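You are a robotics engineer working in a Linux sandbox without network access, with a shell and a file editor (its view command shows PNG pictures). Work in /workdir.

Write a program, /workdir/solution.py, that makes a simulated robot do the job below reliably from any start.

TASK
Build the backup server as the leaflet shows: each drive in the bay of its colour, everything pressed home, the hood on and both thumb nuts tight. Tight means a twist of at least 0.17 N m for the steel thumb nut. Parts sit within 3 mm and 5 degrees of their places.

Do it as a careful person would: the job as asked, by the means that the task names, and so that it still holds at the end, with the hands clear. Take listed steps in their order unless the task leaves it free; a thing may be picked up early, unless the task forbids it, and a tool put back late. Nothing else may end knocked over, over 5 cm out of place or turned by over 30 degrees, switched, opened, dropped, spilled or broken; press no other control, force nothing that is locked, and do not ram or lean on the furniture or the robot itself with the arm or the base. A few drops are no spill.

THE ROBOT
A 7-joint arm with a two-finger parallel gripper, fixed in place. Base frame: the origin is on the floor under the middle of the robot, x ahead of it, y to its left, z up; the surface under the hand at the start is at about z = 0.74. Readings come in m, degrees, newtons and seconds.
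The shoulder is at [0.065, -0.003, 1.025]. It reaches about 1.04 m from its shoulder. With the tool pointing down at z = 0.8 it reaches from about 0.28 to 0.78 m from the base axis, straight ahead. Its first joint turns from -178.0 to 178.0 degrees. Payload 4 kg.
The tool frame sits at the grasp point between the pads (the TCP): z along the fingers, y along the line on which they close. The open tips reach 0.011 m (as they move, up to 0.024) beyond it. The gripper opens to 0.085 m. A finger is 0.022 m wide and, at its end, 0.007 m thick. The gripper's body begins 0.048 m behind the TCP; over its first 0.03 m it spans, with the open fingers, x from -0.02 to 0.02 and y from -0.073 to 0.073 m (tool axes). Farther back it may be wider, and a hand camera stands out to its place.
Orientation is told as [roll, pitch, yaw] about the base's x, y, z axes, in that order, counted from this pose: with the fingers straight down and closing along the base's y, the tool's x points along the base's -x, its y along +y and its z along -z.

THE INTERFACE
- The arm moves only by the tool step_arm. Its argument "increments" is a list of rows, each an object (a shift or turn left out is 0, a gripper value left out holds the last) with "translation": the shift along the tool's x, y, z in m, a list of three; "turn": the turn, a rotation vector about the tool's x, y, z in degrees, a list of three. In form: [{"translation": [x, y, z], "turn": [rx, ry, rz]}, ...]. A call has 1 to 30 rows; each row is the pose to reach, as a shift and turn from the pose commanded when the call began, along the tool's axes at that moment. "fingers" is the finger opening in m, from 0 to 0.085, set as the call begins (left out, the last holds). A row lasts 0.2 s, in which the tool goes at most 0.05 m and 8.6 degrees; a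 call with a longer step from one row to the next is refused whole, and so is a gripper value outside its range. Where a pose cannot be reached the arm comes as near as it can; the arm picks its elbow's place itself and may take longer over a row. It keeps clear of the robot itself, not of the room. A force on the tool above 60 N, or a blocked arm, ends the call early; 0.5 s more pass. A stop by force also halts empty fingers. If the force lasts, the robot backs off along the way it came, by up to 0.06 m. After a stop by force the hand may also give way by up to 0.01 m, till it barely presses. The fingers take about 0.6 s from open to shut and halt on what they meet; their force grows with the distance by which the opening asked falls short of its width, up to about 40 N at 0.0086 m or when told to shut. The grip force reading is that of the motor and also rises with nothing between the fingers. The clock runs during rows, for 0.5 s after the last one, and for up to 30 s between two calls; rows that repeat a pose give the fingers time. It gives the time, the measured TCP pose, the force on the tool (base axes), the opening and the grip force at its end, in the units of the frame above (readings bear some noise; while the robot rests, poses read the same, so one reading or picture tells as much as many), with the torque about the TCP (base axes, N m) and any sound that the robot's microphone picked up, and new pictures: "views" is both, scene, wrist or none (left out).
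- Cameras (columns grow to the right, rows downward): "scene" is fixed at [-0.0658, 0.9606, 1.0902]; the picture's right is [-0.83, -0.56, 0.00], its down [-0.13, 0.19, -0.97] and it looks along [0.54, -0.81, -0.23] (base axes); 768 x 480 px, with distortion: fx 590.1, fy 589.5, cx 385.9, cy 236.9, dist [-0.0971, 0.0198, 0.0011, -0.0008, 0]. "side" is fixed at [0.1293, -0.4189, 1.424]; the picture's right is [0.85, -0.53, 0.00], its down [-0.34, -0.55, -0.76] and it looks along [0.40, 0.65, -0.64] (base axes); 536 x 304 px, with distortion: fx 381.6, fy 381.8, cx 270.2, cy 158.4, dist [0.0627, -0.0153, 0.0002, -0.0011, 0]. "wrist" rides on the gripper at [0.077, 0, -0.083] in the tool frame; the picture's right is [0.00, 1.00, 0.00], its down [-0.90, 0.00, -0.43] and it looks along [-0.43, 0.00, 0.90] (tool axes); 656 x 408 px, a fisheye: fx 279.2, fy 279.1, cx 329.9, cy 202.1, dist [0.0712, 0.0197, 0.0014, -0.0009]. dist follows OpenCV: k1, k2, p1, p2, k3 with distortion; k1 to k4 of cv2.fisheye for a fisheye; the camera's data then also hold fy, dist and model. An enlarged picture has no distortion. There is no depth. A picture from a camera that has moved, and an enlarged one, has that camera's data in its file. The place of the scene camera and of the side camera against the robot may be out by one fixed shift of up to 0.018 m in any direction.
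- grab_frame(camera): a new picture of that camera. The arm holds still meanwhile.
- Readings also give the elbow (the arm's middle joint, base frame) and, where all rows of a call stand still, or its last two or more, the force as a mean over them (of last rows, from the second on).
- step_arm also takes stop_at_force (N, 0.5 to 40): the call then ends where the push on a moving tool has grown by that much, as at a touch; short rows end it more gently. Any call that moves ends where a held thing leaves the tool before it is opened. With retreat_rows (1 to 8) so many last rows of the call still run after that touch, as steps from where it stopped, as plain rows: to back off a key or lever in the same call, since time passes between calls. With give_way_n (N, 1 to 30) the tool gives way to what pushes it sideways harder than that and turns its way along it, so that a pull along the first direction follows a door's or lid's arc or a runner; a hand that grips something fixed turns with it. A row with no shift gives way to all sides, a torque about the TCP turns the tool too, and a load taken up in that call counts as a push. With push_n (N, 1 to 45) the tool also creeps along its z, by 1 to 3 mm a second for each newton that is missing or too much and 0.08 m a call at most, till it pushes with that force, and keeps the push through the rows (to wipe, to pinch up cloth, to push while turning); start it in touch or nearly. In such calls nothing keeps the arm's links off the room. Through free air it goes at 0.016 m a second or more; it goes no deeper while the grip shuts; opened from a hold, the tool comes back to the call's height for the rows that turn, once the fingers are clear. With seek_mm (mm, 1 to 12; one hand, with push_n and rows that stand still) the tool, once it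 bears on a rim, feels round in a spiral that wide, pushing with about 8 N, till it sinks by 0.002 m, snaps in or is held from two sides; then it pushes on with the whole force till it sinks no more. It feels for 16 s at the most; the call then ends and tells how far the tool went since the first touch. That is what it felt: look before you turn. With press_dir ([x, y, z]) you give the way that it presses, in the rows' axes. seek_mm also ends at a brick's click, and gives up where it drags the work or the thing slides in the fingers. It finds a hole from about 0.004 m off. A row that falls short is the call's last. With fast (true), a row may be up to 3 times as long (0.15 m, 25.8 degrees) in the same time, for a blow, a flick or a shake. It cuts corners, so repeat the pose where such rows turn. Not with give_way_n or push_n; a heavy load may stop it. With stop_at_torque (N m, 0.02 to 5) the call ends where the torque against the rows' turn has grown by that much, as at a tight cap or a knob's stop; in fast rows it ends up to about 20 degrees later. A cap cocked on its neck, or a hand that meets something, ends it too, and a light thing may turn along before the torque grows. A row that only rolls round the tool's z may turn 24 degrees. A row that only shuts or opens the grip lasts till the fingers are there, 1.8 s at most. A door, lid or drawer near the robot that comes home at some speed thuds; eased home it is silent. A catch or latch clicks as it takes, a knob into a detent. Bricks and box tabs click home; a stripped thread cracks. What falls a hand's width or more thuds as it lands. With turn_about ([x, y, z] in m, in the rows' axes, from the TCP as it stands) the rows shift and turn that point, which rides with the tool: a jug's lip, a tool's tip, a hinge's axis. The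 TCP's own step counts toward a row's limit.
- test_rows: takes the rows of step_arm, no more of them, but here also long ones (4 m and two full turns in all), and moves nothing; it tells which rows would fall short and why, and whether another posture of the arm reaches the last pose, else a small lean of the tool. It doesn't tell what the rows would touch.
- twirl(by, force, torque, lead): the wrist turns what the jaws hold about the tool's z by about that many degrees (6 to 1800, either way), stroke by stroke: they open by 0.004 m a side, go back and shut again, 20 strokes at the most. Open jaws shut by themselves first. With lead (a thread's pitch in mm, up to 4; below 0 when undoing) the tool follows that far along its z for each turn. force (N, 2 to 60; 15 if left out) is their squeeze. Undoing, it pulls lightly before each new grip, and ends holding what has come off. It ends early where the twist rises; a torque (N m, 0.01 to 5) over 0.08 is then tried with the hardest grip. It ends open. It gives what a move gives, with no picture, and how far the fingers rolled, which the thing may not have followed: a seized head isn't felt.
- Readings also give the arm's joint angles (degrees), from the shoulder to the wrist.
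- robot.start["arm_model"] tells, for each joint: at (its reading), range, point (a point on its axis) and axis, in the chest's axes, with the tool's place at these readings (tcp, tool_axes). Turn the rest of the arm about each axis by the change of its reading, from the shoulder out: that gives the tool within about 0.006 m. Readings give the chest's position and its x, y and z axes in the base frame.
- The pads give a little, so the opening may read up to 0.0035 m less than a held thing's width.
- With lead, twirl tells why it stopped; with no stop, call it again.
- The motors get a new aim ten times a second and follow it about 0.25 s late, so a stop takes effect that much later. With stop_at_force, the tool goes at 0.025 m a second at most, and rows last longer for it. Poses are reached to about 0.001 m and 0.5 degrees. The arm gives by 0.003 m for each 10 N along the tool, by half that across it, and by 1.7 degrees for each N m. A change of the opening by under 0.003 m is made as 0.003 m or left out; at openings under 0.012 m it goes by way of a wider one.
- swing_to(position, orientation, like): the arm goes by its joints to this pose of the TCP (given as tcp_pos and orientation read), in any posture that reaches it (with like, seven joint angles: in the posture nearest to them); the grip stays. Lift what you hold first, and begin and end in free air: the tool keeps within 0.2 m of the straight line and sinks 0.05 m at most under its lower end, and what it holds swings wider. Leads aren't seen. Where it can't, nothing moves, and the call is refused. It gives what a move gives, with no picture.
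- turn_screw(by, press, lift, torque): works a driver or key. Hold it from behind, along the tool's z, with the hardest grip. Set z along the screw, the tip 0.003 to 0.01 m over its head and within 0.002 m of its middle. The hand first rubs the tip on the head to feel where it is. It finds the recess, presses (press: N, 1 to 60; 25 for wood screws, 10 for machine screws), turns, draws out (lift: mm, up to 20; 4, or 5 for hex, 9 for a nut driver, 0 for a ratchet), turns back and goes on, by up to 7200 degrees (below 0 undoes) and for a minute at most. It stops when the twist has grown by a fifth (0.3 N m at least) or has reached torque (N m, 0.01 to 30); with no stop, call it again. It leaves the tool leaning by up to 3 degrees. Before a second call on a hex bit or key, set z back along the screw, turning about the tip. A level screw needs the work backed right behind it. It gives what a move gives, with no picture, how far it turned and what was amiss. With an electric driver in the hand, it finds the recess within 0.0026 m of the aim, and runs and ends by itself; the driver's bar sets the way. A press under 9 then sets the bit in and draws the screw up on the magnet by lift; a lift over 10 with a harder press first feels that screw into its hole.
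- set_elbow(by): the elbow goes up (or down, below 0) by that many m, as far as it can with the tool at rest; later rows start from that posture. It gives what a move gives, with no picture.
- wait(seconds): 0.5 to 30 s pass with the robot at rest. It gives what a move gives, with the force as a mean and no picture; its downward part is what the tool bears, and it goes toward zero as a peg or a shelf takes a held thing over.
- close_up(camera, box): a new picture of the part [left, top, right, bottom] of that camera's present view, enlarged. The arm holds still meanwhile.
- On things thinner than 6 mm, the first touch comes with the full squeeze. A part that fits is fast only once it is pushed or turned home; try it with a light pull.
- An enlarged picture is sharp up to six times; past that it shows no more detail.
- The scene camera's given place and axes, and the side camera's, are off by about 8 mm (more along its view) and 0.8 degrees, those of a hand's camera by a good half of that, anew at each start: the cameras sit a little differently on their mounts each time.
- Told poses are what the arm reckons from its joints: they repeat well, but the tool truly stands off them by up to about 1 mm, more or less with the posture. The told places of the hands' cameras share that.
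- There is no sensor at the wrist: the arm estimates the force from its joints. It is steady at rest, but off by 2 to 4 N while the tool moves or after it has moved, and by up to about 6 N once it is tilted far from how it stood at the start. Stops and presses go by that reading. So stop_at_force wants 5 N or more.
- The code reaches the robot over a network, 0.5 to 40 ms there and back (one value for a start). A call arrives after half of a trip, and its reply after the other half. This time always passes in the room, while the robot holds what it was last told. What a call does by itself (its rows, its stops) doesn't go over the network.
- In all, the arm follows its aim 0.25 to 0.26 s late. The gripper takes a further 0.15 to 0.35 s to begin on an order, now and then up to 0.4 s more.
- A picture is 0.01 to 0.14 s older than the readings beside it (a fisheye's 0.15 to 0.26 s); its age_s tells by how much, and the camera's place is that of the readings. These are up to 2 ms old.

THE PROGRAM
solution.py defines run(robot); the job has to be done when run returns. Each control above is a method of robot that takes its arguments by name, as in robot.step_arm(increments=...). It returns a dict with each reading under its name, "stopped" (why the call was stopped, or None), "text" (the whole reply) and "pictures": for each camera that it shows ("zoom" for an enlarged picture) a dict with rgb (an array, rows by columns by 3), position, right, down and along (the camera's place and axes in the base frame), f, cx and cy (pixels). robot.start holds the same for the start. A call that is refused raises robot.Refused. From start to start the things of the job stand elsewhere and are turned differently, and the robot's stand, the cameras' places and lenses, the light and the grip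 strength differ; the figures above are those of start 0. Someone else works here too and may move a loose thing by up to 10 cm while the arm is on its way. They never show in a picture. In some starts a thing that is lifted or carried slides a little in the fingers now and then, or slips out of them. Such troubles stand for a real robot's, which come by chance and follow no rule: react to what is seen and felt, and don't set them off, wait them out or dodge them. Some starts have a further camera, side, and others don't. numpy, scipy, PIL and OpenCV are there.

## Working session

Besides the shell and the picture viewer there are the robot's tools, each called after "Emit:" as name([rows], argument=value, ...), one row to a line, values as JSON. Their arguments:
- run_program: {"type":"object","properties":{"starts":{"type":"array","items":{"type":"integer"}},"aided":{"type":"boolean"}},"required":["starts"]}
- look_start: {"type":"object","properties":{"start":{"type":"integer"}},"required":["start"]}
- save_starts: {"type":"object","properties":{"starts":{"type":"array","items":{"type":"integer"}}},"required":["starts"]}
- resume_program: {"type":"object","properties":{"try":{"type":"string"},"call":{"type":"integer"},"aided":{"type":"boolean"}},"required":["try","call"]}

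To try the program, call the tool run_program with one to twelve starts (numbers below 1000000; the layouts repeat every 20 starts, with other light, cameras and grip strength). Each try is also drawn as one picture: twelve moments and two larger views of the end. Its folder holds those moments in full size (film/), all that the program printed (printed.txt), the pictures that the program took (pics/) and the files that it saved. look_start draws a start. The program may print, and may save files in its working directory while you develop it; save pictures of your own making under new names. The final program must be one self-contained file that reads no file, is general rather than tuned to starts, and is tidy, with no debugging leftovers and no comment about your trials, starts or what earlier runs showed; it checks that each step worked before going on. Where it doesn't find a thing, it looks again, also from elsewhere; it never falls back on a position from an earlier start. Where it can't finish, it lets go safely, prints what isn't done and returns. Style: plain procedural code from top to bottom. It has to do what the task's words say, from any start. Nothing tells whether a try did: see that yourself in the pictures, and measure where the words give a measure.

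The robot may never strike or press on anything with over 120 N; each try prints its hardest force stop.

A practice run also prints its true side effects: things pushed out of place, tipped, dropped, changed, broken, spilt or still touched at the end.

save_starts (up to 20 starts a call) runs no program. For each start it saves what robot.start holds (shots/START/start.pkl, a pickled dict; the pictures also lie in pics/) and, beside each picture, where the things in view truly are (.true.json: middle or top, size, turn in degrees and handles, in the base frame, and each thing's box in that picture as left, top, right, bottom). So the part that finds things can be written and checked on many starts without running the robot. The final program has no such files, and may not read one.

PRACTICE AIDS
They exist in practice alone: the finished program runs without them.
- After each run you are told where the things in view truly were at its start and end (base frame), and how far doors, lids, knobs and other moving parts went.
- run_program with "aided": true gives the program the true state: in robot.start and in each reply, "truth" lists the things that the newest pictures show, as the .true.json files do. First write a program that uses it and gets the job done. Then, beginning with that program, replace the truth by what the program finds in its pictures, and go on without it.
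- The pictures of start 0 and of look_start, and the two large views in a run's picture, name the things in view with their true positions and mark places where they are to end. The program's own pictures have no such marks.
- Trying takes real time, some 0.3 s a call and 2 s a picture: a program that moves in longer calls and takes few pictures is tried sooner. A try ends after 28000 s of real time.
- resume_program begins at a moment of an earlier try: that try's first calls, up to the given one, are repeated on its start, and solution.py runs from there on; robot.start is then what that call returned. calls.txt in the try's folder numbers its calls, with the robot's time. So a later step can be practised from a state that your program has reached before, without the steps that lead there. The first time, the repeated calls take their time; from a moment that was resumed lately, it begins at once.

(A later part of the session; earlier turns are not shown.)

```bash
cd /workdir && T='=== |PLAN|RECOGNISE|STILL_THERE|PICK_UP|BRING_OVER_SEAT|SET_DOWN|INSERT|CHECK_SEAT|FOLLOW_BASE|PRESS_ON_TOP|TIGHTEN|TAKE_STOCK|FIND_BASE|FAILED' ; grep -E "$T" runs/020_start16/log.txt | cut -c1-190 | head -90
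```

```text
[16 29s] FIND_BASE True [509.7 329.4 748. ] y0.1 t[-0.1  0.1] [ 3.1 -2.7 -7.2 -0.2 -0.8  0.6] 
[30 134s] TAKE_STOCK far me:[384 548] near m:[333 549] boot s:[399  -5] heat s:[353 631] fan:[386 289] filter:[399  64] blue d:[545  55] green :[545 148] yellow:[544   8] orange:[544 -37] re
[30 134s] === INSTALL far memory
[30 134s] CHECK_SEAT far memory False  
[34 157s] RECOGNISE far memory 1.02 [385.6 549.1 763. ] y180.0 t[0. 0.] ERR [ 0.6 -0.9 -0. ] dyaw -0.0 tilt 0/0 
[34 157s] PLAN far memory ('cost 0.1', '[385.6 549.1 788.3] y-90.0 t[0. 0.]', 'w 4 open 18', 'twist 0', 'None') 0s
[38 165s] STILL_THERE far memory True ERR [ 0.6 -0.9 -0. ] dyaw -0.0 tilt 0/0 
[42 170s] PICK_UP far memory ok 
[46 177s] FOLLOW_BASE [510.1 329.3 747.5] y0.0 t[-0.1  0.1] ERR [ 0.2 -0.6 -0.5] dyaw 0.0 tilt 0/0 
[46 177s] BRING_OVER_SEAT far memory True ERR [  1.5   1.3 103.7] dyaw -0.9 tilt 0/12 
[56 215s] INSERT far memory True fast False [-3.6 -3.7 -4.6] 
[62 225s] FOLLOW_BASE [509.8 329.3 747.9] y0.1 t[-0.1  0.1] ERR [-0.1 -0.6 -0.1] dyaw 0.1 tilt 0/0 
[62 225s] CHECK_SEAT far memory False  
[66 236s] RECOGNISE far memory 0.70 [462.5 382.9 789.1] y164.3 t[-20.8 -83.4] ERR [-1.5 -0.1  1.1] dyaw -0.7 tilt 86/90 (5s)
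[80 287s] TAKE_STOCK far me:[334 549] near m:None boot s:[399  -5] heat s:[353 631] fan:[386 289] filter:[399  64] blue d:[544  55] green :[544 148] yellow:[544   8] orange:[544 -38] red dr:
[86 317s] RECOGNISE far memory 0.97 [335.  549.5 763. ] y-179.9 t[0. 0.] ERR [ 0.  -0.5 -0. ] dyaw 0.1 tilt 0/0 
[86 317s] PLAN far memory ('cost 0.1', '[335.  549.5 788.3] y-89.9 t[0. 0.]', 'w 4 open 18', 'twist 0', 'None') 0s
[90 326s] STILL_THERE far memory True ERR [ 0.  -0.5 -0. ] dyaw 0.1 tilt 0/0 
[94 332s] PICK_UP far memory ok 
[97 344s] FOLLOW_BASE [510.2 329.4 747.8] y0.1 t[0.  0.1] ERR [ 0.2 -0.6 -0.2] dyaw 0.1 tilt 0/0 
[97 344s] BRING_OVER_SEAT far memory True ERR [-0.8 -0.2 -0.4] dyaw 0.0 tilt 0/0 
[108 454s] INSERT far memory True fast False [11.8 -1.9  4.7] 
[114 467s] FOLLOW_BASE [509.9 329.5 748.3] y0.1 t[-0.   0.1] ERR [ 0.  -0.4  0.3] dyaw 0.1 tilt 0/0 
[114 468s] CHECK_SEAT far memory False  
[118 480s] RECOGNISE far memory 0.68 [477.9 377.6 787.6] y-1.2 t[ -6.9 -17.6] ERR [-6.1 -1.4 -2.4] dyaw -1.2 tilt 19/43 (4s)
[134 541s] TAKE_STOCK far me:None near m:None boot s:[400  -5] heat s:[353 631] fan:[386 289] filter:[399  64] blue d:[544  56] green :[544 149] yellow:[544   8] orange:[544 -38] red dr:[544
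[138 569s] RECOGNISE far memory 0.40 [632.1 814.1 752.1] y102.7 t[-79.3 -37. ] ERR [140.1 434.1 -39.9] dyaw -77.3 tilt 88/25 (5s)
[142 583s] RECOGNISE far memory 0.34 [582.1 879.2 791.3] y-46.2 t[105.  -15.4] ERR [ 90.1 499.2  -0.7] dyaw -46.2 tilt 106/25 (5s)
[146 596s] RECOGNISE far memory 0.50 [608.6 824.7 741.7] y27.1 t[ 38.4 -89.1] ERR [116.6 444.7 -50.3] dyaw 27.1 tilt 97/25 (5s)
[150 608s] RECOGNISE far memory 0.42 [641.4 802.9 755. ] y111.4 t[0. 0.] ERR [149.4 422.9 -37. ] dyaw -68.6 tilt 0/25 (5s)
[150 608s] PLAN far memory ('cost 1.4', '[468.5 381.3 817. ] y-91.2 t[ -6.9 -17.6]', 'w 4 open 13', 'twist 0', 'None') 0s
[154 617s] STILL_THERE far memory False ERR [-6.1 -1.4 -2.4] dyaw -1.2 tilt 19/43 
[154 617s] PICK_UP far memory FAILED 
[158 622s] FOLLOW_BASE [509.9 329.5 747.7] y0.1 t[-0.1  0. ] ERR [-0.1 -0.4 -0.3] dyaw 0.1 tilt 0/0 
[158 623s] CHECK_SEAT far memory False  
[162 633s] RECOGNISE far memory 0.65 [485.8 379.7 789.6] y179.7 t[0.8 0.4] ERR [ 1.8  0.7 -0.4] dyaw -0.3 tilt 1/43 (5s)
[178 691s] TAKE_STOCK far me:None near m:None boot s:[399  -5] heat s:[353 631] fan:[386 289] filter:[399  63] blue d:[544  55] green :[544 149] yellow:[544   8] orange:[544 -38] red dr:[544
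[182 722s] RECOGNISE far memory 0.37 [631.2 812.3 755.6] y-96.8 t[-95.3 -27.1] ERR [139.2 432.3 -36.4] dyaw 83.2 tilt 99/25 (5s)
[186 736s] RECOGNISE far memory 0.32 [589.5 945.4 758.7] y105.1 t[-0.6  0.2] ERR [ 97.5 565.4 -33.3] dyaw -74.9 tilt 1/25 (5s)
[190 750s] RECOGNISE far memory 0.43 [641.1 802.9 757.5] y110.6 t[-0.5 -0. ] ERR [149.1 422.9 -34.5] dyaw -69.4 tilt 1/25 (4s)
[194 764s] RECOGNISE far memory 0.37 [633.8 814.3 750.4] y-87.0 t[-92.6 -35.5] ERR [141.8 434.3 -41.6] dyaw -87.0 tilt 99/25 (5s)
[194 765s] PLAN far memory ('cost 1.8', '[485.9 379.5 807.5] y179.7 t[0.8 0.4]', 'w 68 open 82', 'twist 0', 'None') 0s
[198 777s] STILL_THERE far memory True ERR [ 1.8  0.7 -0.4] dyaw -0.3 tilt 1/43 
[202 788s] PICK_UP far memory ok 
[205 803s] FOLLOW_BASE [509.9 329.7 748.2] y0.1 t[-0.  0.] ERR [-0.  -0.3  0.2] dyaw 0.1 tilt 0/0 
[205 803s] BRING_OVER_SEAT far memory True ERR [2.  0.3 0.4] dyaw 0.1 tilt 0/44 
[209 825s] INSERT far memory True fast False [ 4.5  0.4 -7.9] 
[215 836s] FOLLOW_BASE [509.8 329.5 748. ] y0.1 t[-0.   0.1] ERR [-0.1 -0.5  0. ] dyaw 0.1 tilt 0/0 
[215 837s] CHECK_SEAT far memory True h -0.4 ERR [-5.3 -0.4  2.6] dyaw 0.1 tilt 2/43 
[220 849s] PRESS_ON_TOP far memory 
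[224 857s] FOLLOW_BASE [509.7 329.5 748. ] y0.1 t[-0.1  0.1] ERR [-0.2 -0.4 -0. ] dyaw 0.1 tilt 0/0 
[224 857s] CHECK_SEAT far memory False  
[228 864s] RECOGNISE far memory 0.78 [478.3 382.3 793. ] y-179.5 t[0. 0.] ERR [-5.7  0.3  3. ] dyaw 0.5 tilt 0/43 
[233 876s] PRESS_ON_TOP far memory 
[237 884s] FOLLOW_BASE [509.5 329.5 748. ] y0.1 t[-0.   0.1] ERR [-0.4 -0.5  0. ] dyaw 0.1 tilt 0/0 
[237 884s] CHECK_SEAT far memory True h 0.4 ERR [-6.  -0.7  3.4] dyaw 0.7 tilt 2/43 
[237 884s] === DONE far memory
[237 884s] === INSTALL near memory
[237 884s] CHECK_SEAT near memory False  
[253 941s] TAKE_STOCK near m:None boot s:[400  -5] heat s:[353 631] fan:[386 289] filter:[399  64] blue d:[544  56] green :[544 149] yellow:[544   8] orange:[544 -38] red dr:[544 102] hood:[
[257 975s] RECOGNISE near memory 0.39 [631.1 812.9 757.6] y102.8 t[-69.3 -40.2] ERR [143.1 430.9 -32.4] dyaw -77.2 tilt 80/43 (5s)
[261 990s] RECOGNISE near memory 0.31 [556.9 902.6 742.7] y-122.3 t[ 91.  -36.9] ERR [ 68.9 520.6 -47.3] dyaw 57.7 tilt 98/43 (5s)
[265 1004s] RECOGNISE near memory 0.33 [633.8 815.8 745.3] y-70.9 t[-88.9 -42.5] ERR [145.8 433.8 -44.7] dyaw -70.9 tilt 99/43 (5s)
[269 1018s] RECOGNISE near memory 0.43 [633.2 814.7 743.5] y-67.5 t[77.9 38.7] ERR [145.2 432.7 -46.5] dyaw -67.5 tilt 87/43 (5s)
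[287 1085s] TAKE_STOCK near m:None boot s:[399  -5] heat s:[353 631] fan:[386 289] filter:[399  64] blue d:[544  55] green :[544 149] yellow:[544   8] orange:[544 -38] red dr:[544 103] hood:
[291 1111s] RECOGNISE near memory 0.40 [632.6 812.8 752.9] y83.8 t[-97.4 -26.7] ERR [144.6 430.8 -37.1] dyaw 83.8 tilt 101/43 (5s)
[295 1123s] RECOGNISE near memory 0.36 [628.7 832.5 760. ] y-87.9 t[-0.4 -0.2] ERR [140.7 450.5 -30. ] dyaw -87.9 tilt 0/43 (5s)
[299 1135s] RECOGNISE near memory 0.34 [583.9 870.5 774. ] y-106.4 t[  2.8 -64.9] ERR [ 95.9 488.5 -16. ] dyaw 73.6 tilt 65/43 (5s)
[303 1147s] RECOGNISE near memory 0.33 [588.7 875.7 767.5] y-95.6 t[ 21.9 -53.1] ERR [100.7 493.7 -22.5] dyaw -39.5 tilt 123/43 (5s)
[321 1199s] TAKE_STOCK near m:None boot s:[399  -5] heat s:[353 630] fan:[386 289] filter:[399  65] blue d:[544  55] green :[544 149] yellow:[544   8] orange:[544 -38] red dr:[544 102] hood:
[325 1228s] RECOGNISE near memory 0.41 [633.8 813.9 748.8] y92.1 t[-86.  -33.9] ERR [145.8 431.9 -41.2] dyaw -87.9 tilt 92/43 (5s)
[329 1241s] RECOGNISE near memory 0.30 [596.7 929.9 774.1] y-115.2 t[-59.7 -14.8] ERR [108.7 547.9 -15.9] dyaw -36.9 tilt 119/43 (5s)
[333 1255s] RECOGNISE near memory 0.36 [640.2 802.2 755. ] y-72.8 t[0. 0.] ERR [152.2 420.2 -35. ] dyaw -72.8 tilt 0/43 (4s)
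[337 1267s] RECOGNISE near memory 0.77 [660.7 189.4 786.2] y-154.0 t[-90.   -1.6] ERR [ 172.7 -192.6   -3.8] dyaw 26.0 tilt 90/43 
[337 1267s] PLAN near memory None 0s
[337 1267s] CHECK_SEAT near memory False  
[355 1324s] TAKE_STOCK near m:None boot s:[399  -5] heat s:[353 631] fan:[386 289] filter:[398  64] blue d:[544  56] green :[544 149] yellow:[544   9] orange:[544 -38] red dr:[544 103] hood:
[359 1362s] RECOGNISE near memory 0.37 [633.9 817.1 741.1] y114.3 t[-85.  -47.3] ERR [145.9 435.1 -48.9] dyaw -65.7 tilt 97/43 (5s)
[363 1375s] RECOGNISE near memory 0.39 [638.8 803.4 749.9] y108.8 t[  9.7 -10.1] ERR [150.8 421.4 -40.1] dyaw -71.2 tilt 14/43 (5s)
[367 1388s] RECOGNISE near memory 0.33 [557.3 903.8 740.1] y70.5 t[ 96.6 -43. ] ERR [ 69.3 521.8 -49.9] dyaw 70.5 tilt 106/43 (5s)
[383 1439s] TAKE_STOCK near m:None boot s:[399  -5] heat s:[354 631] fan:[386 289] filter:[399  64] blue d:[544  55] green :[544 149] yellow:[545   7] orange:[545 -38] red dr:[544 103] hood:
[387 1469s] RECOGNISE near memory 0.40 [633.4 818.3 744.1] y111.9 t[-70.5 -41.6] ERR [145.4 436.3 -45.9] dyaw -68.1 tilt 82/43 (5s)
[391 1483s] RECOGNISE near memory 0.37 [594.9 928.7 776.5] y-116.6 t[-64.2 -12.7] ERR [106.9 546.7 -13.5] dyaw -41.0 tilt 115/43 (5s)
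[395 1499s] RECOGNISE near memory 0.70 [661.4 189.9 782.7] y-160.3 t[-90.9   3.9] ERR [ 173.4 -192.1   -7.3] dyaw 19.7 tilt 91/43 (4s)
[399 1515s] RECOGNISE near memory 0.46 [640.  802.6 758.3] y109.5 t[-0.4 -1.3] ERR [152.  420.6 -31.7] dyaw -70.5 tilt 1/43 (5s)
[399 1516s] PLAN near memory None 0s
[399 1516s] CHECK_SEAT near memory False  
[413 1571s] TAKE_STOCK near m:None boot s:[399  -5] heat s:[353 630] fan:[386 289] filter:[399  65] blue d:[544  55] green :[544 149] yellow:[544   8] orange:[544 -38] red dr:[544 103] hood:
[417 1610s] RECOGNISE near memory 0.39 [621.  799.5 781. ] y101.3 t[-28.4  89.9] ERR [133.  417.5  -9. ] dyaw -78.7 tilt 94/43 (5s)
[421 1624s] RECOGNISE near memory 0.30 [585.1 914.7 761.5] y157.4 t[ 20.5 -81.7] ERR [ 97.1 532.7 -28.5] dyaw -22.6 tilt 84/43 (5s)
```

```bash
cd /workdir && T='=== |PLAN|RECOGNISE|STILL_THERE|PICK_UP|BRING_OVER_SEAT|SET_DOWN|INSERT|CHECK_SEAT|FOLLOW_BASE|PRESS_ON_TOP|TIGHTEN|TAKE_STOCK|FIND_BASE|FAILED' ; grep -E "$T" runs/020_start11/log.txt | cut -c1-260 | head -30
```

```text
[16 32s] FIND_BASE True [660.1 130.5 748.5] y-0.0 t[0.1 0.1] [-2.3  3.8  4.8 -0.1  0.1  0.3] 
[30 139s] TAKE_STOCK far me:[535 351] near m:[484 350] boot s:[ 549 -204] heat s:[518 427] fan:[549 -69] filter:[ 550 -135] blue d:[ 695 -144] green :[695 -50] yellow:[ 694 -190] orange:[ 695 -238] red dr:[695 -97] hood:[679 413] near n:[521  61] far nu:None s
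[30 139s] === INSTALL far memory
[30 139s] CHECK_SEAT far memory False  
[34 163s] RECOGNISE far memory 1.06 [535.6 350.2 763.5] y0.0 t[0. 0.] ERR [0.6 0.2 0.5] dyaw 0.0 tilt 0/0 
[34 164s] PLAN far memory ('cost 0.1', '[535.6 350.2 788.9] y-90.0 t[0. 0.]', 'w 4 open 9', 'twist 0', 'None') 0s
[38 172s] PICK_UP far memory FAILED 
[38 172s] CHECK_SEAT far memory False  
[52 219s] TAKE_STOCK far me:None near m:None boot s:[ 549 -204] heat s:[519 427] fan:[549 -69] filter:[ 549 -134] blue d:[ 694 -144] green :[694 -49] yellow:[ 694 -191] orange:[ 694 -237] red dr:[694 -96] hood:[633 439] near n:[521  61] far nu:None stands 9 (2
[56 246s] RECOGNISE far memory 0.49 [783.6 615.2 749.3] y120.3 t[78.2 26.8] ERR [248.6 265.2 -13.7] dyaw -59.7 tilt 83/0 (5s)
[60 259s] RECOGNISE far memory 0.34 [703.1 732.9 755.5] y128.4 t[0. 0.] ERR [168.1 382.9  -7.5] dyaw -51.6 tilt 0/0 (5s)
[64 272s] RECOGNISE far memory 0.40 [713.7 709.8 755.5] y172.6 t[0. 0.] ERR [178.7 359.8  -7.5] dyaw -7.4 tilt 0/0 (5s)
[68 285s] RECOGNISE far memory 0.72 [835.1  39.1 778.8] y-162.5 t[-91.3   4.6] ERR [ 300.1 -310.9   15.8] dyaw 17.5 tilt 91/0 (5s)
[68 285s] PLAN far memory None 0s
[68 285s] CHECK_SEAT far memory False  
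[84 341s] TAKE_STOCK far me:None near m:None boot s:[ 549 -204] heat s:[518 427] fan:[550 -69] filter:[ 549 -134] blue d:[ 694 -143] green :[695 -49] yellow:[ 695 -190] orange:[ 695 -237] red dr:[694 -96] hood:[633 440] near n:[521  61] far nu:None stands 9 (3
[88 369s] RECOGNISE far memory 0.83 [832.6  38.6 790.6] y14.5 t[-92.4   8.8] ERR [ 297.6 -311.4   27.6] dyaw 14.5 tilt 93/0 
[88 369s] PLAN far memory None 0s
[88 369s] CHECK_SEAT far memory False  
[104 424s] TAKE_STOCK far me:None near m:None boot s:[ 549 -204] heat s:[519 427] fan:[549 -69] filter:[ 549 -135] blue d:[ 694 -143] green :[694 -50] yellow:[ 695 -190] orange:[ 694 -238] red dr:[694 -97] hood:[633 439] near n:[521  61] far nu:None stands 9 (
[108 452s] RECOGNISE far memory 0.37 [708.  718.5 761.5] y155.9 t[34.4 46.3] ERR [173.  368.5  -1.5] dyaw -49.1 tilt 122/0 (5s)
[112 463s] RECOGNISE far memory 0.75 [834.7  85.9 802.7] y-179.7 t[-2.  73.2] ERR [ 299.7 -264.1   39.7] dyaw 0.3 tilt 73/0 
[112 464s] PLAN far memory None 0s
[112 464s] CHECK_SEAT far memory False  
[128 522s] TAKE_STOCK far me:None near m:None boot s:[ 550 -204] heat s:[518 427] fan:[549 -69] filter:[ 549 -135] blue d:[ 695 -142] green :[695 -49] yellow:[ 695 -190] orange:[ 695 -237] red dr:[694 -96] hood:[633 439] near n:[521  61] far nu:None stands 9 (
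[132 544s] RECOGNISE far memory 0.86 [825.4 104.6 758.4] y-178.1 t[1.9 5.2] ERR [ 290.4 -245.4   -4.6] dyaw 1.9 tilt 6/0 
[132 544s] PLAN far memory None 0s
[132 544s] CHECK_SEAT far memory False  
[150 605s] TAKE_STOCK far me:None near m:None boot s:[ 549 -204] heat s:[518 427] fan:[549 -69] filter:[ 549 -134] blue d:[ 694 -142] green :[694 -49] yellow:[ 694 -191] orange:[ 695 -237] red dr:[694 -96] hood:[632 439] near n:[521  61] far nu:None stands 9 (
[154 630s] RECOGNISE far memory 0.76 [824.9  89.  768.2] y3.3 t[ 3.4 17.7] ERR [ 289.9 -261.     5.2] dyaw 3.3 tilt 18/0 
```

```bash
cd /workdir && awk -F'[][ ]' '$2>=36 && $2<=112' runs/020_start16/log.txt | grep -v -E "PIC|CLOSEST" | awk -F'[][ ]' '($2<=58)||($2>=88)' | cut -c1-330
```

```text
[36 160s]    step_ increme=8 t97 [386.6 549.8 957.6] [0.1, 0.1, -90.3] F [2.4, 1.2, 0.3] w18.4 J [62, 50, 8, 44, -6, 86, 33]  
[37 164s]    step_ increme=5 stop_at=12.0 t103 [384.8 548.8 825.3] [0.1, 0.1, -89.9] F [1.3, 0.7, 0.5] w18.4 J [63, 56, 8, 58, -7, 67, 35]  
[38 165s] STILL_THERE far memory True ERR [ 0.6 -0.9 -0. ] dyaw -0.0 tilt 0/0 
[39 165s]    step_ increme=2 t104 [385.9 548.9 812.5] [-0.3, -0.1, -89.9] F [1.8, 2.1, -1.5] w18.4 J [62, 57, 8, 58, -8, 66, 35]  
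[40 166s]    step_ increme=3 stop_at=9.0 t105 [385.3 549.4 788.1] [0.1, 0.2, -90.4] F [2.1, 0.3, -1.4] w18.4 J [63, 59, 8, 59, -8, 62, 35]  
[41 168s]    step_ increme=2 fingers=0.0 t107 [385.3 549.4 788. ] [0.1, 0.2, -90.4] F [2.2, 0.3, -1.5] w4.0 J [63, 59, 8, 59, -8, 62, 35]  
[42 170s]    step_ increme=4 stop_at=20.0 t109 [385.5 549.3 818.4] [0.1, 0.2, -90.4] F [0.9, 0.3, -1.5] w4.0 J [62, 56, 8, 58, -7, 66, 34]  
[43 173s]    step_ increme=10 t111 [479.4 383.2 971.9] [-0.1, -0.2, -89.9] F [1.3, -0.6, -0.5] w4.0 J [47, 39, 10, 65, -6, 77, 52]  
[44 176s]    step_ increme=5 stop_at=12.0 t114 [478.4 381.5 910.5] [-0.2, -0.3, -89.9] F [2.4, 1.2, 0.2] w0.0 J [47, 41, 9, 72, -6, 68, 52] stopped in row 2: the held thing left the tool; the commanded pose is  ['heard: thud']
[45 176s]    step_ increme=3 t115 [478.5 381.7 925.7] [-0.1, -0.2, -89.9] F [1.5, -0.2, -1.2] w0.0 J [47, 40, 9, 70, -6, 70, 52]  
[46 177s] FOLLOW_BASE [510.1 329.3 747.5] y0.0 t[-0.1  0.1] ERR [ 0.2 -0.6 -0.5] dyaw 0.0 tilt 0/0 
[46 177s] BRING_OVER_SEAT far memory True ERR [  1.5   1.3 103.7] dyaw -0.9 tilt 0/12 
[47 181s]    step_ increme=6 stop_at=12.0 t120 [480.1 381.1 837.4] [0.1, 0.1, -90.0] F [1.3, -1.4, 10.2] w0.0 J [46, 46, 7, 77, -6, 57, 52]  
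[48 184s]    step_ increme=6 stop_at=7.0 t121 [481.1 382.2 836.9] [0.0, 0.4, -90.0] F [0.9, 1.8, 1.3] w0.0 J [46, 46, 7, 77, -6, 57, 52] stopped in row 3: the force on the tool changed by as much as was aske 
[49 194s]    step_ increme=10 push_n=8.0 seek_mm=4.0 t127 [479.  376.  829.6] [-0.1, 0.1, -90.0] F [2.9, -0.6, 0.7] w0.0 J [45, 46, 6, 78, -6, 56, 53] stopped in row 10: it sank and bears again, or is held from two sides; ['the tool went since the first touch: [-0.001, -0.0057, -0.0072]']
[50 199s]    step_ increme=10 push_n=40.0 give_wa=2.0 t129 [479.6 376.7 828.3] [-0.9, 0.7, -89.9] F [0.8, -0.7, 40.2] w0.0 J [44, 47, 6, 78, -6, 56, 53]  
[51 203s]    step_ increme=6 push_n=2.0 give_wa=2.0 t131 [479.3 374.8 829.3] [-1.5, 0.0, -89.7] F [4.6, 0.9, 2.9] w0.0 J [44, 47, 5, 77, -6, 58, 53]  
[52 205s]    step_ increme=2 stop_at=15.0 t132 [477.8 374.3 838.1] [-1.8, -0.2, -89.6] F [0.4, 0.4, -0.5] w0.0 J [44, 46, 5, 76, -6, 59, 53]  
[53 206s]    step_ increme=2 stop_at=12.0 t133 [478.8 382.1 831.4] [-0.4, 0.2, -90.0] F [0.8, 0.1, -1.8] w0.0 J [45, 46, 6, 77, -6, 57, 52]  
[54 207s]    step_ increme=5 stop_at=7.0 t135 [479.1 381.  817.5] [0.3, 0.1, -90.0] F [0.9, 0.1, -1.8] w0.0 J [45, 47, 6, 79, -5, 54, 52]  
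[55 211s]    step_ increme=10 push_n=40.0 give_wa=2.0 t137 [479.4 381.6 813. ] [0.9, 0.5, -90.0] F [0.2, -1.2, 38.1] w0.0 J [45, 47, 6, 79, -5, 53, 51]  
[56 215s]    step_ increme=6 push_n=2.0 give_wa=2.0 t139 [475.4 378.2 813.4] [0.1, -0.7, -89.5] F [3.1, 1.3, 2.9] w0.0 J [46, 48, 6, 79, -4, 54, 51]  
[56 215s] INSERT far memory True fast False [-3.6 -3.7 -4.6] 
[57 218s]    step_ increme=2 fingers=0.006 t141 [475.5 377.9 813.8] [0.1, -0.7, -89.5] F [3.1, 0.9, 0.8] w6.0 J [46, 47, 6, 79, -4, 54, 51]  
[58 219s]    step_ increme=4 stop_at=12.0 t143 [474.5 377.4 851.2] [-0.3, -1.0, -89.5] F [2.1, 0.0, -1.3] w6.0 J [45, 45, 5, 76, -4, 60, 51]  
[88 322s]    step_ increme=15 t234 [334.8 549.3 969.3] [-0.2, -0.2, -90.0] F [2.0, 0.5, -0.2] w18.0 J [66, 46, 8, 51, -6, 84, 30]  
[89 325s]    step_ increme=5 stop_at=12.0 t240 [335.7 549.3 824.1] [0.2, 0.1, -90.1] F [1.5, 1.2, 0.2] w18.0 J [67, 53, 8, 65, -7, 62, 31]  
[90 326s] STILL_THERE far memory True ERR [ 0.  -0.5 -0. ] dyaw 0.1 tilt 0/0 
[91 327s]    step_ increme=2 t241 [335.6 550.  811.8] [0.1, -0.1, -89.6] F [1.3, 0.4, -1.2] w18.0 J [67, 54, 7, 65, -6, 61, 31]  
[92 328s]    step_ increme=3 stop_at=9.0 t243 [334.2 548.9 788.9] [0.2, -0.1, -90.1] F [0.6, -0.2, -1.4] w18.0 J [67, 55, 7, 67, -7, 58, 31]  
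[93 330s]    step_ increme=2 fingers=0.0 t244 [335.1 549.4 788.9] [0.2, -0.1, -90.1] F [0.4, -0.4, -1.5] w4.0 J [67, 56, 7, 66, -7, 59, 31]  
[94 332s]    step_ increme=4 stop_at=20.0 t246 [335.  549.2 819.3] [0.2, -0.1, -90.1] F [-0.3, 0.7, -0.3] w4.0 J [67, 53, 7, 65, -6, 62, 30]  
[95 335s]    step_ increme=11 t249 [478.8 380.7 970.9] [0.0, -0.1, -90.0] F [1.5, -1.0, -1.4] w4.0 J [47, 38, 9, 66, -6, 76, 52]  
[96 343s]    step_ increme=5 stop_at=12.0 t255 [478.2 381.6 839.5] [0.0, 0.0, -90.0] F [0.6, 0.3, -0.9] w4.0 J [47, 46, 8, 77, -7, 58, 53]  
[97 344s] FOLLOW_BASE [510.2 329.4 747.8] y0.1 t[0.  0.1] ERR [ 0.2 -0.6 -0.2] dyaw 0.1 tilt 0/0 
[97 344s] BRING_OVER_SEAT far memory True ERR [-0.8 -0.2 -0.4] dyaw 0.0 tilt 0/0 
[98 346s]    step_ increme=2 stop_at=12.0 t256 [478.7 380.9 832.4] [-0.2, 0.2, -89.7] F [2.4, 0.0, -0.9] w4.0 J [46, 46, 8, 77, -7, 57, 53]  
[99 349s]    step_ increme=5 stop_at=7.0 t257 [479.3 380.8 830.9] [-0.2, 0.2, -89.6] F [1.9, -0.4, -0.3] w4.0 J [46, 46, 8, 77, -7, 57, 53] stopped in row 3: the force on the tool changed by as much as was aske 
[100 387s]    step_ increme=10 push_n=8.0 seek_mm=4.0 t275 [480.1 380.5 830.7] [0.4, 0.3, -89.6] F [2.5, -0.6, 6.9] w4.0 J [45, 46, 6, 78, -5, 56, 52]  ['the tool went since the first touch: [0.0005, -0.0003, -0.0002]']
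[101 393s]    step_ increme=10 push_n=40.0 give_wa=2.0 t277 [479.7 380.3 830.3] [1.5, 1.5, -89.8] F [0.2, -0.5, 39.8] w4.0 J [45, 45, 6, 80, -5, 53, 52]  
[102 396s]    step_ increme=6 push_n=2.0 give_wa=2.0 t279 [476.6 376.8 830.3] [0.2, 1.3, -89.9] F [2.1, 1.6, 2.4] w4.0 J [44, 45, 5, 80, -6, 54, 53]  
[103 399s]    step_ increme=2 stop_at=15.0 t280 [475.6 376.  840.8] [0.0, 1.0, -89.9] F [1.1, 0.5, -0.9] w4.0 J [45, 44, 5, 79, -5, 56, 52]  
[104 401s]    step_ increme=2 stop_at=12.0 t281 [478.9 381.3 831.2] [-0.3, 0.1, -89.9] F [2.1, 1.7, -0.8] w4.0 J [45, 46, 6, 77, -5, 57, 52]  
[105 403s]    step_ increme=5 stop_at=7.0 t282 [479.1 381.4 830.9] [0.0, 0.1, -89.8] F [0.9, 1.4, -0.3] w4.0 J [45, 46, 5, 78, -5, 56, 52] stopped in row 3: the force on the tool changed by as much as was aske 
[106 444s]    step_ increme=10 push_n=8.0 seek_mm=9.0 t300 [488.  381.8 828.6] [0.5, 0.3, -89.7] F [3.2, -0.6, 7.0] w4.0 J [44, 47, 4, 76, -4, 56, 51]  ['the tool went since the first touch: [0.0089, 0.0005, -0.0021]']
[107 450s]    step_ increme=10 push_n=40.0 give_wa=2.0 t302 [489.6 382.6 826. ] [3.6, 0.0, -89.4] F [-0.6, -1.1, 40.3] w4.0 J [46, 46, 6, 79, -2, 52, 50]  
[108 454s]    step_ increme=6 push_n=2.0 give_wa=2.0 t304 [489.8 379.9 823.6] [2.2, -1.3, -89.6] F [3.6, 0.2, 2.5] w4.0 J [46, 47, 5, 77, -2, 55, 50]  
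[108 454s] INSERT far memory True fast False [11.8 -1.9  4.7] 
[109 458s]    step_ increme=2 fingers=0.01 t306 [489.3 380.2 823.6] [2.1, -1.2, -89.7] F [-0.1, 2.5, -0.8] w10.0 J [46, 47, 5, 77, -2, 55, 50]  
[110 462s]    step_ increme=4 stop_at=12.0 t308 [485.6 380.6 860.4] [1.4, -1.1, -89.2] F [1.5, 1.1, -1.2] w10.0 J [45, 45, 5, 75, -2, 60, 50]  
[111 463s]    step_ increme=10 fingers=0.01 t310 [415.1 352.6 990.8] [18.2, 5.1, -86.2] F [1.8, 0.8, -1.4] w10.0 J [55, 18, 6, 98, 10, 48, 37]  
```

```bash
cd /workdir && awk -F'[][ ]' '$2>=30 && $2<=39' runs/020_start11/log.txt | cut -c1-330; ls runs/020_start11 runs/020_start11/film
```

```text
[30 52s]    PIC 13 ['look', 'take_stock', 'w']
[30 139s] TAKE_STOCK far me:[535 351] near m:[484 350] boot s:[ 549 -204] heat s:[518 427] fan:[549 -69] filter:[ 550 -135] blue d:[ 695 -144] green :[695 -50] yellow:[ 694 -190] orange:[ 695 -238] red dr:[695 -97] hood:[679 413] near n:[521  61] far nu:None stands 9 (32s)
[30 139s] === INSTALL far memory
[30 139s] CHECK_SEAT far memory False  
[31 158s]    step_ increme=22 fingers=0.085 t90 [493.8 303.4 965.2] [17.0, 2.8, -55.7] F [1.2, 1.2, -2.3] w85.3 J [15, 25, -25, 95, 12, 45, 79]  
[32 159s]    PIC 14 ['look', 'look_round', 'inspect']
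[33 161s]    step_ increme=16 fingers=0.085 t93 [579.9 300.1 963.3] [-17.6, 4.2, -118.9] F [-1.5, 1.5, -1.2] w85.3 J [17, 51, -12, 46, -7, 91, 36]  
[34 162s]    PIC 15 ['look', 'look_round', 'inspect']
[34 163s] CLOSEST_FIT  . far memory n6000 0.96 ERR [ 0.6  0.2 -0.3] dyaw 0.0 tilt 0/0 
[34 163s] RECOGNISE far memory 1.06 [535.6 350.2 763.5] y0.0 t[0. 0.] ERR [0.6 0.2 0.5] dyaw 0.0 tilt 0/0 
[34 164s] PLAN far memory ('cost 0.1', '[535.6 350.2 788.9] y-90.0 t[0. 0.]', 'w 4 open 9', 'twist 0', 'None') 0s
[35 165s]    step_ increme=2 fingers=0.009 t97 [580.  300.1 963.5] [-17.6, 4.3, -118.9] F [-1.5, 1.6, -1.2] w9.3 J [17, 51, -12, 46, -7, 91, 36]  
[36 167s]    step_ increme=8 t99 [536.  351.1 960.4] [-0.4, 0.0, -89.9] F [1.4, -0.1, -2.6] w9.3 J [31, 44, -12, 59, 8, 79, 49]  
[37 170s]    step_ increme=5 stop_at=12.0 t104 [536.6 349.9 859.6] [0.6, 0.0, -90.0] F [0.4, 0.3, -0.8] w9.3 J [31, 48, -12, 69, 10, 63, 47] stopped in row 4: the force on the tool changed by as much as was aske 
[38 172s]    step_ increme=4 t105 [535.2 349.6 889.5] [0.5, 0.0, -90.0] F [1.3, 1.4, -0.5] w9.3 J [31, 46, -12, 68, 10, 67, 47]  
[38 172s] PICK_UP far memory FAILED 
[38 172s] CHECK_SEAT far memory False  
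[39 175s]    step_ increme=24 fingers=0.009 t110 [ 527.3  521.4 1054.6] [-8.2, 29.1, 176.4] F [1.0, -0.6, -0.3] w9.3 J [63, 39, 14, 56, 12, 63, -59]  
runs/020_start11:
calls.txt
film
film.png
log.txt
pics
printed.txt
solution.py
views.pkl

runs/020_start11/film:
00_0s.png
01_32s.png
02_90s.png
03_111s.png
04_171s.png
05_214s.png
06_333s.png
07_466s.png
08_609s.png
09_744s.png
10_957s.png
11_1181s.png
```

```bash
cd /workdir && T='=== |PLAN|RECOGNISE|STILL_THERE|PICK_UP|BRING_OVER_SEAT|SET_DOWN|INSERT|CHECK_SEAT|FOLLOW_BASE|PRESS_ON_TOP|TIGHTEN|TAKE_STOCK|FIND_BASE|FAILED' ; sed -n '/INSTALL hood/,$p' runs/020_start9/log.txt | grep -v -E "PIC |CLOSEST" | head -40 | cut -c1-260;  sed -n '/INSTALL hood/,$p' runs/020_start9/log.txt | grep -E "$T" | tail -n +6 | head -24 | cut -c1-200
```

```text
[316 865s] === INSTALL hood
[316 865s] CHECK_SEAT hood False  
[317 868s]    step_ increme=12 fingers=0.085 t699 [ 664.7  594.9 1017.6] [12.0, 42.7, -146.6] F [-1.7, -0.4, 0.7] w84.9 J [55, 57, 7, 36, 24, 53, -33]  
[319 870s]    step_ increme=7 fingers=0.085 t701 [ 698.8  565.8 1028. ] [-8.9, 35.0, -155.9] F [-1.3, -0.4, 0.6] w84.9 J [40, 59, -8, 25, 9, 60, -17]  
[320 872s] RECOGNISE hood 0.99 [739.9 610.4 895.7] y-85.5 t[0. 0.] ERR [-0.1  0.4  0.2] dyaw -0.5 tilt 0/0 
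[320 874s] PLAN hood ('cost 3.6', '[705.4 607.7 906.8] y-175.5 t[  4.7 -59.8]', 'w 16 open 30', 'twist 0', 'None') 2s
[321 877s]    step_ increme=2 fingers=0.03 t705 [ 698.7  565.9 1027.6] [-8.9, 35.0, -155.9] F [-1.4, -0.4, 0.4] w29.9 J [41, 59, -8, 25, 9, 60, -17]  
[322 879s]    step_ increme=12 t708 [705.5 607.6 945.7] [0.0, 60.0, -175.2] F [-0.7, -2.2, 1.7] w29.9 J [65, 70, 30, 36, 30, 44, -74]  
[323 881s] STILL_THERE hood True ERR [-0.1  0.4  0.2] dyaw -0.5 tilt 0/0 
[324 882s]    step_ increme=2 t709 [705.1 608.  933.8] [0.0, 60.0, -175.7] F [-1.3, -2.2, 0.0] w29.9 J [65, 71, 30, 36, 30, 44, -76]  
[325 883s]    step_ increme=3 stop_at=9.0 t711 [705.3 608.  906. ] [0.1, 60.0, -175.7] F [-1.5, -1.2, 2.5] w29.9 J [65, 73, 31, 37, 30, 42, -78]  
[326 885s]    step_ increme=2 fingers=0.0 t712 [705.5 607.4 907.1] [0.1, 60.0, -175.8] F [-3.0, -3.4, 1.5] w16.1 J [65, 73, 31, 37, 30, 42, -78]  
[327 889s]    step_ increme=4 stop_at=20.0 t714 [705.7 607.9 936. ] [-0.4, 60.1, -175.7] F [-0.1, -3.5, -4.5] w16.1 J [65, 70, 30, 37, 30, 43, -76]  
[327 889s] PICK_UP hood ok 
[328 892s]    step_ increme=18 t716 [691.1 595.6 998.9] [11.9, 54.5, -165.0] F [-1.9, 1.9, -5.5] w16.1 J [62, 68, 24, 26, 27, 58, -58] stopped in row 6: the arm was blocked; the commanded pose is now the m 
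[329 894s]    step_ increme=3 t718 [691.9 585.3 950.2] [17.6, 52.4, -160.5] F [-1.6, -1.5, -4.0] w16.1 J [62, 70, 24, 28, 28, 57, -59] stopped in row 3: the arm was blocked; the commanded pose is now the m 
[330 896s] FOLLOW_BASE None  
[330 896s] BRING_OVER_SEAT hood True ERR [-3.4 -1.   2.4] dyaw -0.2 tilt 12/11 
[331 923s]    step_ increme=22 stop_at=12.0 t731 [ 707.   304.  1060.5] [-3.0, 51.5, -105.5] F [-3.5, 0.4, 0.1] w0.0 J [-15, 56, -59, 57, 1, 56, 61] stopped in row 18: the held thing left the tool; the commanded pose is 
[331 923s] INSERT hood FAILED fast False [  3.3  56.2 134.5] 
[332 925s]    step_ increme=2 fingers=0.006 t732 [ 706.7  304.5 1060.5] [-3.0, 51.5, -105.4] F [-5.2, -0.4, -1.2] w6.0 J [-15, 56, -59, 57, 1, 56, 61]  
[333 927s]    step_ increme=4 stop_at=12.0 t735 [ 707.6  304.2 1100.7] [-3.0, 51.5, -105.4] F [-0.4, -1.0, -0.8] w6.0 J [-14, 54, -58, 52, 0, 61, 58]  
[333 927s] CHECK_SEAT hood False  
[334 929s]    step_ increme=9 fingers=0.085 t738 [ 653.4  267.8 1058. ] [18.4, 22.9, -98.1] F [-1.8, 0.0, 0.1] w85.1 J [-3, 34, -41, 72, 18, 52, 44]  
[336 932s]    step_ increme=10 fingers=0.085 t740 [ 712.3  297.5 1066.4] [-10.6, 23.8, -136.2] F [-0.3, -1.7, 0.0] w85.1 J [7, 52, -34, 33, 9, 80, 21]  
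[337 938s] RECOGNISE hood 0.81 [639.3 318.9 762.8] y0.1 t[ 0.2 50.9] ERR [   7.6  134.2 -151.7] dyaw 88.1 tilt 51/90 (4s)
[337 938s] PLAN hood None 0s
[337 938s] CHECK_SEAT hood False  
[338 943s]    step_ increme=13 fingers=0.085 t748 [ 576.8  613.  1041.3] [-20.5, 28.0, 170.4] F [-2.5, -1.1, 1.0] w85.1 J [53, 51, -7, 37, 23, 62, -66]  
[340 946s]    step_ increme=8 fingers=0.085 t750 [ 617.6  479.7 1049.3] [-17.2, 20.7, 173.2] F [-1.8, -0.3, 1.5] w85.1 J [37, 43, -13, 49, 15, 63, -52]  
[342 948s]    step_ increme=7 fingers=0.085 t752 [ 575.6  409.8 1057.1] [-2.9, 29.5, 179.0] F [-0.1, -1.8, 2.2] w85.1 J [44, 33, -6, 67, 27, 61, -58]  
[344 950s]    step_ increme=9 fingers=0.085 t754 [ 678.9  278.4 1057.9] [-0.3, 10.4, 179.7] F [-2.3, -0.7, 1.3] w85.1 J [24, 50, -10, 29, 13, 92, -28]  
[346 953s]    step_ increme=9 fingers=0.085 t757 [ 574.5  150.1 1057.1] [3.2, 29.7, -178.6] F [-2.5, -1.2, 0.9] w85.1 J [17, 14, -9, 96, 24, 46, -38]  
[348 956s]    step_ increme=9 fingers=0.085 t760 [ 679.9   18.8 1056.6] [4.8, 10.4, -178.1] F [-1.9, -3.1, 1.6] w85.1 J [0, 37, -9, 54, 11, 80, -6]  
[350 959s]    step_ increme=9 fingers=0.085 t762 [ 574.5 -110.8 1055.6] [8.5, 29.2, -176.3] F [-1.5, -1.8, 1.3] w85.1 J [-20, 11, -9, 101, 5, 38, 9]  
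[351 972s] TAKE_STOCK hood:None near n:[650  50] far nu:[520 291] stands 9 (11s)
[352 983s]    step_ increme=13 fingers=0.085 t777 [ 330.1   11.7 1001.5] [-16.3, 26.5, 115.9] F [-2.4, -3.6, 1.1] w85.1 J [-22, -20, -38, 135, 16, 40, -87]  
[354 987s]    step_ increme=13 fingers=0.085 t780 [470.  -37.9 960.7] [6.4, -5.5, 150.1] F [-2.1, -0.3, 2.5] w85.1 J [-23, 28, -30, 92, 16, 73, -41]  
[355 993s] RECOGNISE hood 0.35 [448.2 -68.  754.4] y0.5 t[ 0.9 13.8] ERR [-111.9 -254.1  -47.1] dyaw 80.0 tilt 166/90 (5s)
[356 999s]    step_ increme=14 fingers=0.085 t788 [ 783.5  153.3 1000.1] [-13.0, 29.2, 145.7] F [-0.7, 0.1, 3.1] w85.1 J [8, 44, -21, 60, 37, 54, -67]  
[327 889s] PICK_UP hood ok 
[330 896s] FOLLOW_BASE None  
[330 896s] BRING_OVER_SEAT hood True ERR [-3.4 -1.   2.4] dyaw -0.2 tilt 12/11 
[331 923s] INSERT hood FAILED fast False [  3.3  56.2 134.5] 
[333 927s] CHECK_SEAT hood False  
[337 938s] RECOGNISE hood 0.81 [639.3 318.9 762.8] y0.1 t[ 0.2 50.9] ERR [   7.6  134.2 -151.7] dyaw 88.1 tilt 51/90 (4s)
[337 938s] PLAN hood None 0s
[337 938s] CHECK_SEAT hood False  
[351 972s] TAKE_STOCK hood:None near n:[650  50] far nu:[520 291] stands 9 (11s)
[355 993s] RECOGNISE hood 0.35 [448.2 -68.  754.4] y0.5 t[ 0.9 13.8] ERR [-111.9 -254.1  -47.1] dyaw 80.0 tilt 166/90 (5s)
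[359 1007s] RECOGNISE hood 0.77 [890.5 139.6 761.2] y1.1 t[-2.7  1.6] ERR [315.4 -42.1 -38.4] dyaw 27.0 tilt 177/90 (3s)
[359 1007s] PLAN hood None 0s
[359 1007s] CHECK_SEAT hood False  
[375 1047s] TAKE_STOCK hood:None near n:[650  51] far nu:[520 291] stands 9 (12s)
[379 1069s] RECOGNISE hood 0.53 [486.   16.7 887.7] y-179.8 t[0. 0.] ERR [ -91.  -168.3  -52.8] dyaw 88.2 tilt 0/90 (5s)
[383 1087s] RECOGNISE hood 0.74 [889.9 139.8 762.2] y179.8 t[-5.9  2.2] ERR [242.5  40.  -25.7] dyaw -23.1 tilt 174/149 (5s)
[383 1087s] PLAN hood None 0s
[383 1087s] CHECK_SEAT hood False  
[399 1122s] TAKE_STOCK hood:None near n:[519 291] far nu:[650  53] stands 9 (12s)
[403 1142s] RECOGNISE hood 0.43 [464.4  40.  892.8] y39.5 t[-5.5  9.6] ERR [-197.3  -73.7  -34.4] dyaw 56.5 tilt 11/149 (5s)
[407 1166s] RECOGNISE hood 0.74 [637.1 201.5 759.6] y0.6 t[  0.2 -92.2] ERR [  23.5  131.7 -124.7] dyaw 17.6 tilt 92/129 (5s)
[407 1167s] PLAN hood None 0s
[407 1167s] CHECK_SEAT hood False  
[423 1206s] TAKE_STOCK hood:None near n:[650  58] far nu:[520 291] stands 9 (12s)
```

```bash
cd /workdir && T='=== |PLAN|RECOGNISE|STILL_THERE|PICK_UP|BRING_OVER_SEAT|SET_DOWN|INSERT|CHECK_SEAT|FOLLOW_BASE|PRESS_ON_TOP|TIGHTEN|TAKE_STOCK|FIND_BASE|FAILED' ; grep TAKE_STOCK runs/020_start19/log.txt | head -1 | cut -c200-400; sed -n '/INSTALL near nut/,$p' runs/020_start19/log.txt | grep -E "$T" | head -34 | cut -c1-200
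```

```text
 102] hood:[630 612] near n:[494 385] far nu:[534 160] stands 7 (31s)
[342 961s] === INSTALL near nut
[342 961s] CHECK_SEAT near nut False  
[346 971s] RECOGNISE near nut 0.86 [495.2 385.2 755.9] y125.6 t[0. 0.] ERR [0.2 0.2 0.9] dyaw -65.4 tilt 0/0 
[346 975s] PLAN near nut ('cost 0.9', '[490.5 387.4 778.9] y-24.4 t[ -6.2 -13.7]', 'w 23 open 37', 'twist 0', 'None') 3s
[350 989s] STILL_THERE near nut True ERR [0.2 0.2 0.9] dyaw -5.4 tilt 0/0 
[354 996s] PICK_UP near nut ok 
[357 1003s] FOLLOW_BASE None  
[357 1003s] BRING_OVER_SEAT near nut True ERR [0.1 0.  0.6] dyaw -6.2 tilt 0/0 
[361 1025s] INSERT near nut True fast False [0.1 0.1 5.4] 
[367 1035s] FOLLOW_BASE [610.1 330.2 748.2] y-0.3 t[-0. -0.] ERR [0.  0.2 0.2] dyaw -0.3 tilt 0/0 
[367 1037s] CHECK_SEAT near nut True h 6.1 ERR [0.4 0.4 0.5] dyaw 3.1 tilt 1/0 
[375 1261s] TIGHTEN near nut True 
[379 1266s] FOLLOW_BASE [609.6 330.  748. ] y-0.3 t[-0. -0.] ERR [-0.4 -0.  -0. ] dyaw -0.3 tilt 0/0 
[379 1267s] CHECK_SEAT near nut True h 0.5 ERR [0.3 0.1 0.9] dyaw 10.8 tilt 0/0 
[379 1267s] === DONE near nut
[379 1267s] === INSTALL far nut
[379 1267s] CHECK_SEAT far nut False  
[383 1274s] RECOGNISE far nut 0.98 [535.3 159.2 755.9] y-57.2 t[0. 0.] ERR [0.3 0.2 0.9] dyaw 33.8 tilt 0/0 
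[383 1276s] PLAN far nut ('cost 0.3', '[536.  156.8 777.4] y107.8 t[6.7 2.1]', 'w 23 open 37', 'twist 0', 'None') 3s
[387 1286s] STILL_THERE far nut True ERR [0.3 0.2 0.9] dyaw -86.2 tilt 0/0 
[390 1292s] PICK_UP far nut FAILED 
[390 1292s] CHECK_SEAT far nut False  
[394 1301s] RECOGNISE far nut 0.98 [534.8 159.4 755.9] y146.7 t[0. 0.] ERR [-0.2  0.4  0.9] dyaw 57.7 tilt 0/0 
[394 1304s] PLAN far nut ('cost 0.3', '[535.9 157.2 777.4] y116.7 t[6.3 3.1]', 'w 23 open 37', 'twist 0', 'None') 2s
[398 1316s] STILL_THERE far nut True ERR [-0.2  0.4  0.9] dyaw 87.7 tilt 0/0 
[401 1322s] PICK_UP far nut FAILED 
[401 1322s] CHECK_SEAT far nut False  
[407 1340s] RECOGNISE far nut 0.98 [535.1 159.4 755.9] y32.0 t[0. 0.] ERR [0.1 0.4 0.9] dyaw -57.0 tilt 0/0 
[407 1346s] PLAN far nut ('cost 0.3', '[535.8 157.1 777.4] y107.0 t[6.7 2. ]', 'w 23 open 37', 'twist 0', 'None') 3s
[411 1358s] STILL_THERE far nut True ERR [0.1 0.4 0.9] dyaw -87.0 tilt 0/0 
[414 1364s] PICK_UP far nut FAILED 
[414 1364s] CHECK_SEAT far nut False  
[419 1378s] RECOGNISE far nut 0.98 [535.2 159.4 755.9] y149.8 t[0. 0.] ERR [0.2 0.4 0.9] dyaw 60.8 tilt 0/0 
[419 1381s] PLAN far nut ('cost 0.3', '[536.5 157.3 777.4] y119.8 t[6.1 3.5]', 'w 23 open 37', 'twist 0', 'None') 3s
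```

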